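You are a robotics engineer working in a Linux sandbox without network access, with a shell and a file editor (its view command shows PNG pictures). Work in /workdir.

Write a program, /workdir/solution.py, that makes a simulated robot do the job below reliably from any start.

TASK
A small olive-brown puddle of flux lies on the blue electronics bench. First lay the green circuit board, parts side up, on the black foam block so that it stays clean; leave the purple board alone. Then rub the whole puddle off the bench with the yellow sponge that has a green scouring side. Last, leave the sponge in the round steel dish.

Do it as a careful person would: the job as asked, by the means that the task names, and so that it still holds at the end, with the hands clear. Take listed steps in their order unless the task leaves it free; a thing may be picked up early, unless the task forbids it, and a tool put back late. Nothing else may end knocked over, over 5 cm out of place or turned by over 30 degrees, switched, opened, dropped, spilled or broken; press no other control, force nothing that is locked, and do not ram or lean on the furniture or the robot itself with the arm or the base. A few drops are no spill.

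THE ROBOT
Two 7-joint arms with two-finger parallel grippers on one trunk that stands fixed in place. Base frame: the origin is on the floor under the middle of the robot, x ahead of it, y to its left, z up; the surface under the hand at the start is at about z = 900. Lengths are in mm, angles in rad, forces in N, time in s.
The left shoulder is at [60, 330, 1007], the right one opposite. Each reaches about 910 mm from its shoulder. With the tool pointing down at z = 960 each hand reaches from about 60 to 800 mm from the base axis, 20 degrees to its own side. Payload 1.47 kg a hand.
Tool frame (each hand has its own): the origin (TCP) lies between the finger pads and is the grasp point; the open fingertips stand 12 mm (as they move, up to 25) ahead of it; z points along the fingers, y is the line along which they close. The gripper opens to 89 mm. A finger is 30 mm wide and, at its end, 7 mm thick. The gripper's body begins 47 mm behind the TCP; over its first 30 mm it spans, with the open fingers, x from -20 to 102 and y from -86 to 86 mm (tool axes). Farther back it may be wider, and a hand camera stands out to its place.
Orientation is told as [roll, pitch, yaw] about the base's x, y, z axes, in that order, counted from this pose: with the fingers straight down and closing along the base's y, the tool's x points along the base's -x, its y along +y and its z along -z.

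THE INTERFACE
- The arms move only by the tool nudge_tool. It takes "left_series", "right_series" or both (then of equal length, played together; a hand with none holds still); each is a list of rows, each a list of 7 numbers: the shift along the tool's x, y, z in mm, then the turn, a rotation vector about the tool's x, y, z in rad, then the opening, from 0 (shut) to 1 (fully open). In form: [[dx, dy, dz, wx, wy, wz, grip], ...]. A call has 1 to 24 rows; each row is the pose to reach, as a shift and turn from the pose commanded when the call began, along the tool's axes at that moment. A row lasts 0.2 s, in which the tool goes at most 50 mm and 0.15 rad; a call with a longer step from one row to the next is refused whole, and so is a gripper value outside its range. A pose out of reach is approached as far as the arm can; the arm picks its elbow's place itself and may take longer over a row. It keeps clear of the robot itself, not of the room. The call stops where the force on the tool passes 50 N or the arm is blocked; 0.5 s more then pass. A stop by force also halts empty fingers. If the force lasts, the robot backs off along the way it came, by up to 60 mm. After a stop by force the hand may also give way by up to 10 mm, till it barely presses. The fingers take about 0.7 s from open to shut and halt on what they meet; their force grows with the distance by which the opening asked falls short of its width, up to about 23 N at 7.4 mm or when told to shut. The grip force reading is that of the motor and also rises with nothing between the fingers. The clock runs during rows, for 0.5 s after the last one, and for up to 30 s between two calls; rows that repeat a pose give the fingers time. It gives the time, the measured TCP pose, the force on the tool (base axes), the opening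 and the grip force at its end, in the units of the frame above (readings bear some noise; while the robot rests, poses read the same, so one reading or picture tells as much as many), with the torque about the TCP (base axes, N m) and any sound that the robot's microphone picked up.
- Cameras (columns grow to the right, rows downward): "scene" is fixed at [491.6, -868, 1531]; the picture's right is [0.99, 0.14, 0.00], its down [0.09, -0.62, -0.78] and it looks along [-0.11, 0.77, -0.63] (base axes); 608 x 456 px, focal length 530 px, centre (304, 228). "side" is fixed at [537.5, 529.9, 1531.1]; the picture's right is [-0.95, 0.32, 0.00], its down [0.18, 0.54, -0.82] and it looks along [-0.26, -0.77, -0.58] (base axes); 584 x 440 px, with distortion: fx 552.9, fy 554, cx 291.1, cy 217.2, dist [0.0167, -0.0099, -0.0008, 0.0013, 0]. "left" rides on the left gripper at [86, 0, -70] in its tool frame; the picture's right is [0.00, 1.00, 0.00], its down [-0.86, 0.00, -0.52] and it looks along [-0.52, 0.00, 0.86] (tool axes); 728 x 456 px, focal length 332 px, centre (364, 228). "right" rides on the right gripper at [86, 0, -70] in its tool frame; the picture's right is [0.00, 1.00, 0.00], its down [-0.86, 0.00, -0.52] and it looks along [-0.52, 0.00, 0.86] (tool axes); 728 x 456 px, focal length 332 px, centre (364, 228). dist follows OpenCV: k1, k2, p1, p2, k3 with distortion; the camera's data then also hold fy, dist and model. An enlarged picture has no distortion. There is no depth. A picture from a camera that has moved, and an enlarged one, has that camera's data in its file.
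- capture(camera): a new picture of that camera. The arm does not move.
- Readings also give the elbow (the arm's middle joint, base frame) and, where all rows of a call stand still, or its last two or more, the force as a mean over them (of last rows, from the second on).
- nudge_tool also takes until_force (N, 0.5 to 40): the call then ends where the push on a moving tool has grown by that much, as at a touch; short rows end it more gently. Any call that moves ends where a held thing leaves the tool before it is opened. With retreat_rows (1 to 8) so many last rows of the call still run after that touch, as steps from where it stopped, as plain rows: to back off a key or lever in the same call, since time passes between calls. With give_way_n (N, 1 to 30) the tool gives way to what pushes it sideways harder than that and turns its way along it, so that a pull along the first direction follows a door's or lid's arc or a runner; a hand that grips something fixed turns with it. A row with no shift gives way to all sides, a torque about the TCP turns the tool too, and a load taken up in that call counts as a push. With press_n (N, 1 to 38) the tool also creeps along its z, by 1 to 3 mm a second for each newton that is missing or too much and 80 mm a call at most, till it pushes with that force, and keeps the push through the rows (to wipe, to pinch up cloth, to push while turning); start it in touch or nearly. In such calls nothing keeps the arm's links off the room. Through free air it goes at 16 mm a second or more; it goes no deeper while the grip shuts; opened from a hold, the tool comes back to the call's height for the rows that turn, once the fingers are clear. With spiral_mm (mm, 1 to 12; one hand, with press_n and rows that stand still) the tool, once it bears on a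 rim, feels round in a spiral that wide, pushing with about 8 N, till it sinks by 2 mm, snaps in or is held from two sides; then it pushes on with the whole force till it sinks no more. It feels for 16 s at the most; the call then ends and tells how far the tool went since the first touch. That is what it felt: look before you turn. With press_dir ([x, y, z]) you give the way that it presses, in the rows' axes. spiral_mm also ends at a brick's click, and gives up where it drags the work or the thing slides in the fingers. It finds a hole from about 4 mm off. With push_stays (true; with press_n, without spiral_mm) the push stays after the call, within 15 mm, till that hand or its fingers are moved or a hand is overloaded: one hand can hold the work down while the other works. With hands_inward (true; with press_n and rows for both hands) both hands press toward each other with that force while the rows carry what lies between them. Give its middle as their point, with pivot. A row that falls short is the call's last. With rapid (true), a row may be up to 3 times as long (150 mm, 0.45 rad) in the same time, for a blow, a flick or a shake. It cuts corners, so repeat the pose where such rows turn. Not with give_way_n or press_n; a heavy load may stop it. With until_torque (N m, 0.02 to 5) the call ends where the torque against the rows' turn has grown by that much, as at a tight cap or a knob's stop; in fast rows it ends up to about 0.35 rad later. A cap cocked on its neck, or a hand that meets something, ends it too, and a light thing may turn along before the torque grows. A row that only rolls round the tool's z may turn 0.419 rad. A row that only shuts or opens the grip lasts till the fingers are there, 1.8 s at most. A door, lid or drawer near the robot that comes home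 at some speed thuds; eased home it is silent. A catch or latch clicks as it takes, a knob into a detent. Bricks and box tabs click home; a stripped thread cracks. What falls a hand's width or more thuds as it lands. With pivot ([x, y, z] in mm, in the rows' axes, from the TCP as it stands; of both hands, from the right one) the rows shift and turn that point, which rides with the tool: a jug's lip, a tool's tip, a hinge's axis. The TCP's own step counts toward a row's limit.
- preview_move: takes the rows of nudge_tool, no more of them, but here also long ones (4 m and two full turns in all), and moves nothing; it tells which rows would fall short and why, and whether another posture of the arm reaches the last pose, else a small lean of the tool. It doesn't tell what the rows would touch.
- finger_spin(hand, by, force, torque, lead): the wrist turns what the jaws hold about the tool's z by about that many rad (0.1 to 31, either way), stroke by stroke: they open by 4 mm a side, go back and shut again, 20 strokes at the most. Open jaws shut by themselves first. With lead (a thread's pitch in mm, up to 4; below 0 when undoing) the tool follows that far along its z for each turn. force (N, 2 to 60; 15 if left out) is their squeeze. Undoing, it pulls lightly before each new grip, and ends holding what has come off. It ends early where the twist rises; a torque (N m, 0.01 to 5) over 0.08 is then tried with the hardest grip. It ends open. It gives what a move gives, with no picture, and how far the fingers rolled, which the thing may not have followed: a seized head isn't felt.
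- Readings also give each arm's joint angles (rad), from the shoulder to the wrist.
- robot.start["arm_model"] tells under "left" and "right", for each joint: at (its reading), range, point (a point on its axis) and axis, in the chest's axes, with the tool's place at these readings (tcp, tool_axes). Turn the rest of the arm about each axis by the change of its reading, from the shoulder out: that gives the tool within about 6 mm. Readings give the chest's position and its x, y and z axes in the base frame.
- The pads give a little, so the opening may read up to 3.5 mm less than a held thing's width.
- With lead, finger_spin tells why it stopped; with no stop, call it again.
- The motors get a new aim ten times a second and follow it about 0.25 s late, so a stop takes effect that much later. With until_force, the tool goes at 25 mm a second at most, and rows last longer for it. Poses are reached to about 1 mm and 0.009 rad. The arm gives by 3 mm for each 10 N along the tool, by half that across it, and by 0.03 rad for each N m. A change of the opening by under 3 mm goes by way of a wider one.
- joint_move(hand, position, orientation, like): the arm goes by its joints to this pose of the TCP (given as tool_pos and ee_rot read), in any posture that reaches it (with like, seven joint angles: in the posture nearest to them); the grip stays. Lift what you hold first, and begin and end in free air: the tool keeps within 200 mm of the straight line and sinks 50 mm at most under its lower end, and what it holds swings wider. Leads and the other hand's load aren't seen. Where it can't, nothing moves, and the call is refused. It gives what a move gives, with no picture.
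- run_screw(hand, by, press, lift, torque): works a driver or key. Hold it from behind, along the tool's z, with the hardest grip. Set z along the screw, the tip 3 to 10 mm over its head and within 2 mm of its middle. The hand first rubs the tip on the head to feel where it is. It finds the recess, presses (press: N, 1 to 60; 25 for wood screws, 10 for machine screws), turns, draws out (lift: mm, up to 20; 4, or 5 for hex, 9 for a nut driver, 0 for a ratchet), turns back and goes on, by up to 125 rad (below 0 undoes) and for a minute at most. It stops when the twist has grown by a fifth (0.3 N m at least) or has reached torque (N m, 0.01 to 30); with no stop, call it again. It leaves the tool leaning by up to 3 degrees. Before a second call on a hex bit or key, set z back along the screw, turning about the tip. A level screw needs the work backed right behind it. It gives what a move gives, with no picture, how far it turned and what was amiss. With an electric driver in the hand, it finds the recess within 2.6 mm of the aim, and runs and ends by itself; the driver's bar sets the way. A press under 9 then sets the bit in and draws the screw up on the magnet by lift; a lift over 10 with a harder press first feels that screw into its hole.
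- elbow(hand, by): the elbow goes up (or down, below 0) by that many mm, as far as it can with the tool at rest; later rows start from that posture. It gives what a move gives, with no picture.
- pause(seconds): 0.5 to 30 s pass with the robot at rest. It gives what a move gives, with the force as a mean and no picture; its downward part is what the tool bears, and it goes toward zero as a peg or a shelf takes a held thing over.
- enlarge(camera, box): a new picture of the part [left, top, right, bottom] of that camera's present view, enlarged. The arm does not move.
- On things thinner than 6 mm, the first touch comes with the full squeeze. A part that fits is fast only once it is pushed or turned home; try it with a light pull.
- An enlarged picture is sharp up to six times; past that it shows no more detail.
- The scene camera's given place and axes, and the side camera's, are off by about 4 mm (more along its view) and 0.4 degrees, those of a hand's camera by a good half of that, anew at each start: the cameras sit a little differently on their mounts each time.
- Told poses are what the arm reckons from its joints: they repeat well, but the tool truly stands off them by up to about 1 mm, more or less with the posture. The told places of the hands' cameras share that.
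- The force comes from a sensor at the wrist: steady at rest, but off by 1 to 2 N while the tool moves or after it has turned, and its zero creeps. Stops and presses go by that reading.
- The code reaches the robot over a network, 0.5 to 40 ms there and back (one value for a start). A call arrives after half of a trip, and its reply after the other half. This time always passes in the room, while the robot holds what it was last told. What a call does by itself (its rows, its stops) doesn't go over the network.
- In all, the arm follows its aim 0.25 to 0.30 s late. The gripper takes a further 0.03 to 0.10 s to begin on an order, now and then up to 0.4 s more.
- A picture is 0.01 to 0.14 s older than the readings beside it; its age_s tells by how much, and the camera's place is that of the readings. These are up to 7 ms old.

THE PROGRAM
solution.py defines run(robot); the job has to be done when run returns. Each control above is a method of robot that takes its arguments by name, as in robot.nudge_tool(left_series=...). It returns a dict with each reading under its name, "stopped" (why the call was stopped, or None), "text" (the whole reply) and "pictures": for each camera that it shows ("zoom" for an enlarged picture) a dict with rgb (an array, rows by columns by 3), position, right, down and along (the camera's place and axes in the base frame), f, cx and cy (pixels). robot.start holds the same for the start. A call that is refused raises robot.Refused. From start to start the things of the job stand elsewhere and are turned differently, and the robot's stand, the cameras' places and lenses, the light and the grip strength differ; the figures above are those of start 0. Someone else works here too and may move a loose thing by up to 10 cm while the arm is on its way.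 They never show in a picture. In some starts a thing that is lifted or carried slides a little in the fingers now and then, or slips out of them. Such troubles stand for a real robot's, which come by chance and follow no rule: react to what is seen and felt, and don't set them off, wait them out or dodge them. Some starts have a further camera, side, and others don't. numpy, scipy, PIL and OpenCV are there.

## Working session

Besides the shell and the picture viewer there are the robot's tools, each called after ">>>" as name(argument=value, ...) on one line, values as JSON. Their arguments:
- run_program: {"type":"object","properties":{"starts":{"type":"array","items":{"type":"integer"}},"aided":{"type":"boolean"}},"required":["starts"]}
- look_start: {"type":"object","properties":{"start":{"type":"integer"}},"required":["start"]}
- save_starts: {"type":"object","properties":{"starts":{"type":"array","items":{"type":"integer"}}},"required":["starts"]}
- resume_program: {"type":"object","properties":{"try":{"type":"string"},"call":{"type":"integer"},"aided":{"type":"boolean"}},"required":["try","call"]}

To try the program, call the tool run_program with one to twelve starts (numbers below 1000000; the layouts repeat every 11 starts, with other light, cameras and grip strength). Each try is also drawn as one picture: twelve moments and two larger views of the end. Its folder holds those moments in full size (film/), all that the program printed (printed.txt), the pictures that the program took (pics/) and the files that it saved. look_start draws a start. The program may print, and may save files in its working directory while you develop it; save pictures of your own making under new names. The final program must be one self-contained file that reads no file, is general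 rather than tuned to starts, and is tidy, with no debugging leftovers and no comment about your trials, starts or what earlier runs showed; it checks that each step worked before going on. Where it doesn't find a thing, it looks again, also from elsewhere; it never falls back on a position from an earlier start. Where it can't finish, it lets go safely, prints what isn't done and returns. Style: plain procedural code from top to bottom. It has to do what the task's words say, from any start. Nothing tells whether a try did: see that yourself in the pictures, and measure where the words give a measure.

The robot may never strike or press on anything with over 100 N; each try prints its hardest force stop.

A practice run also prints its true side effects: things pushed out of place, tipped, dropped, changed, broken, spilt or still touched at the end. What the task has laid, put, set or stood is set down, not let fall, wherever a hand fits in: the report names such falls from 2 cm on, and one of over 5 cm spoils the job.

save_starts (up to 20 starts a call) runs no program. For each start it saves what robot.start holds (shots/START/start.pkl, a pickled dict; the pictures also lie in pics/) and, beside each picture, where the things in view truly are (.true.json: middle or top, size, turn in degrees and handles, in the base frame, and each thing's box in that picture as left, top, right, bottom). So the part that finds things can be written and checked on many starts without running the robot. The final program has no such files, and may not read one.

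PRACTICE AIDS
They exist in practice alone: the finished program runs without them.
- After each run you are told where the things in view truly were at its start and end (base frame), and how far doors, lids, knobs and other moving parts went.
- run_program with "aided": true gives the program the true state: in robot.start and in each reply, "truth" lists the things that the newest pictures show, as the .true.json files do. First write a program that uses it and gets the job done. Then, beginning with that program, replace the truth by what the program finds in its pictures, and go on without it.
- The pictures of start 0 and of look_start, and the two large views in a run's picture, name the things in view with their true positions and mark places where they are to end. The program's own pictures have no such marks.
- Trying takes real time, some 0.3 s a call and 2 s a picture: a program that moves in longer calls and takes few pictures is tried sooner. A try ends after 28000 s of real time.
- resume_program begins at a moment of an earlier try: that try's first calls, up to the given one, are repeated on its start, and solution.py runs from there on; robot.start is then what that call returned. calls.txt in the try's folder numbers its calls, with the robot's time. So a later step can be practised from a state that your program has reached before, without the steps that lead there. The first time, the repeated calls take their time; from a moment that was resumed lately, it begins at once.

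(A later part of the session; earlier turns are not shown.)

View /workdir/dev/m.png

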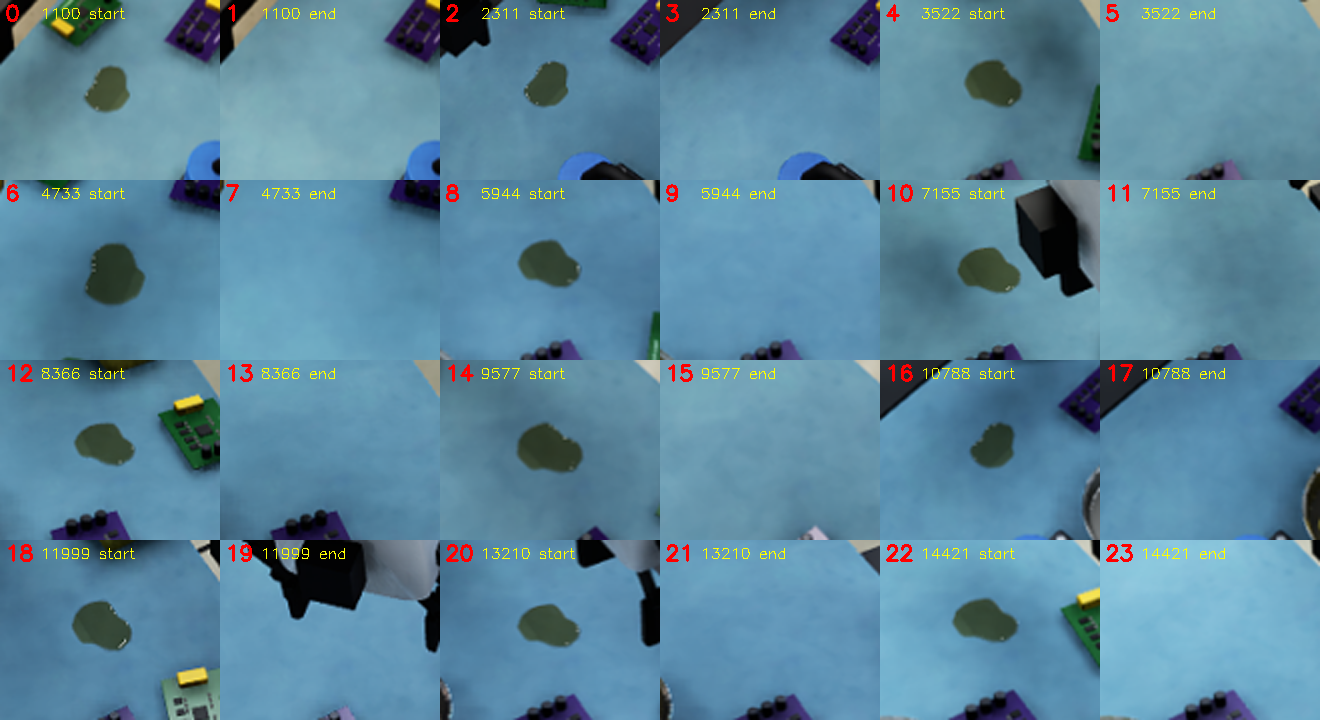

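View /workdir/dev/m2.png

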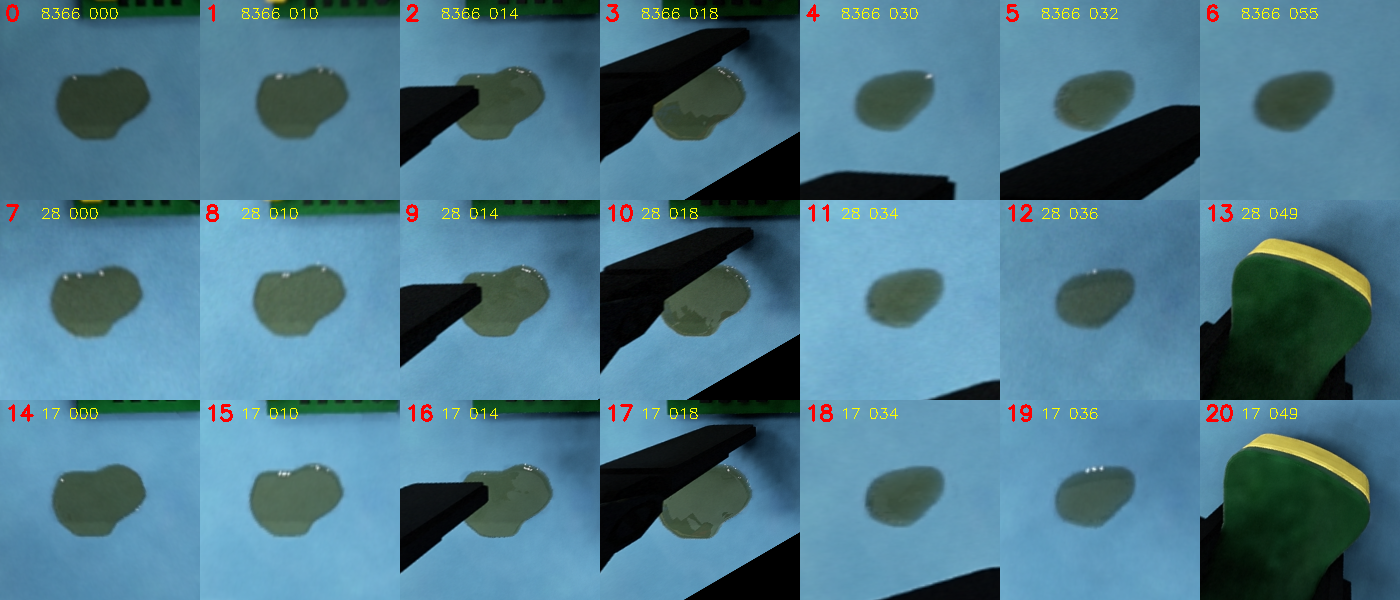

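```bash
cd /workdir && cmp solution.py runs/020_start14421/solution.py && echo "solution.py is the tested file"; grep -nE "#" solution.py | grep -v -- "# -----" | sed -E 's/^([0-9]+):.*# /\1: /'; grep -nE "^import|^from" solution.py
```

```text
solution.py is the tested file
14: pictures are balanced to give the bench this colour
16: Length, width, thickness and corner radius of the part by which each thing is recognised:
17: the bare board, the whole foam block, the sponge's green layer and the dish's rim.
21: from the board's middle to a grip on its yellow connector
30: things are sought within this distance of the shoulder
32: height at which the sponge crosses the rim of the dish
36: opening asked for while holding the sponge
39: the robot's latest readings, and the opening last asked of each hand
40: where things were last seen
41: how the right hand's camera truly sits on its mount
42: for each thing, a free spot where it can be put down
43: how the held thing sits in the hand
613: by how much an end hangs low after a grip that isn't square
635: a finger may be resting on a neighbour
638: the fingertips advance as they close
684: it bulges as it is squeezed
721: its lean shows only with its edges in sight
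776: its turn was better seen while it lay in the open
967: also the safe place to let go of it if flux is left
7:import cv2
8:import numpy as np
9:from scipy import ndimage
10:from scipy.optimize import minimize
11:from scipy.spatial.transform import Rotation
```

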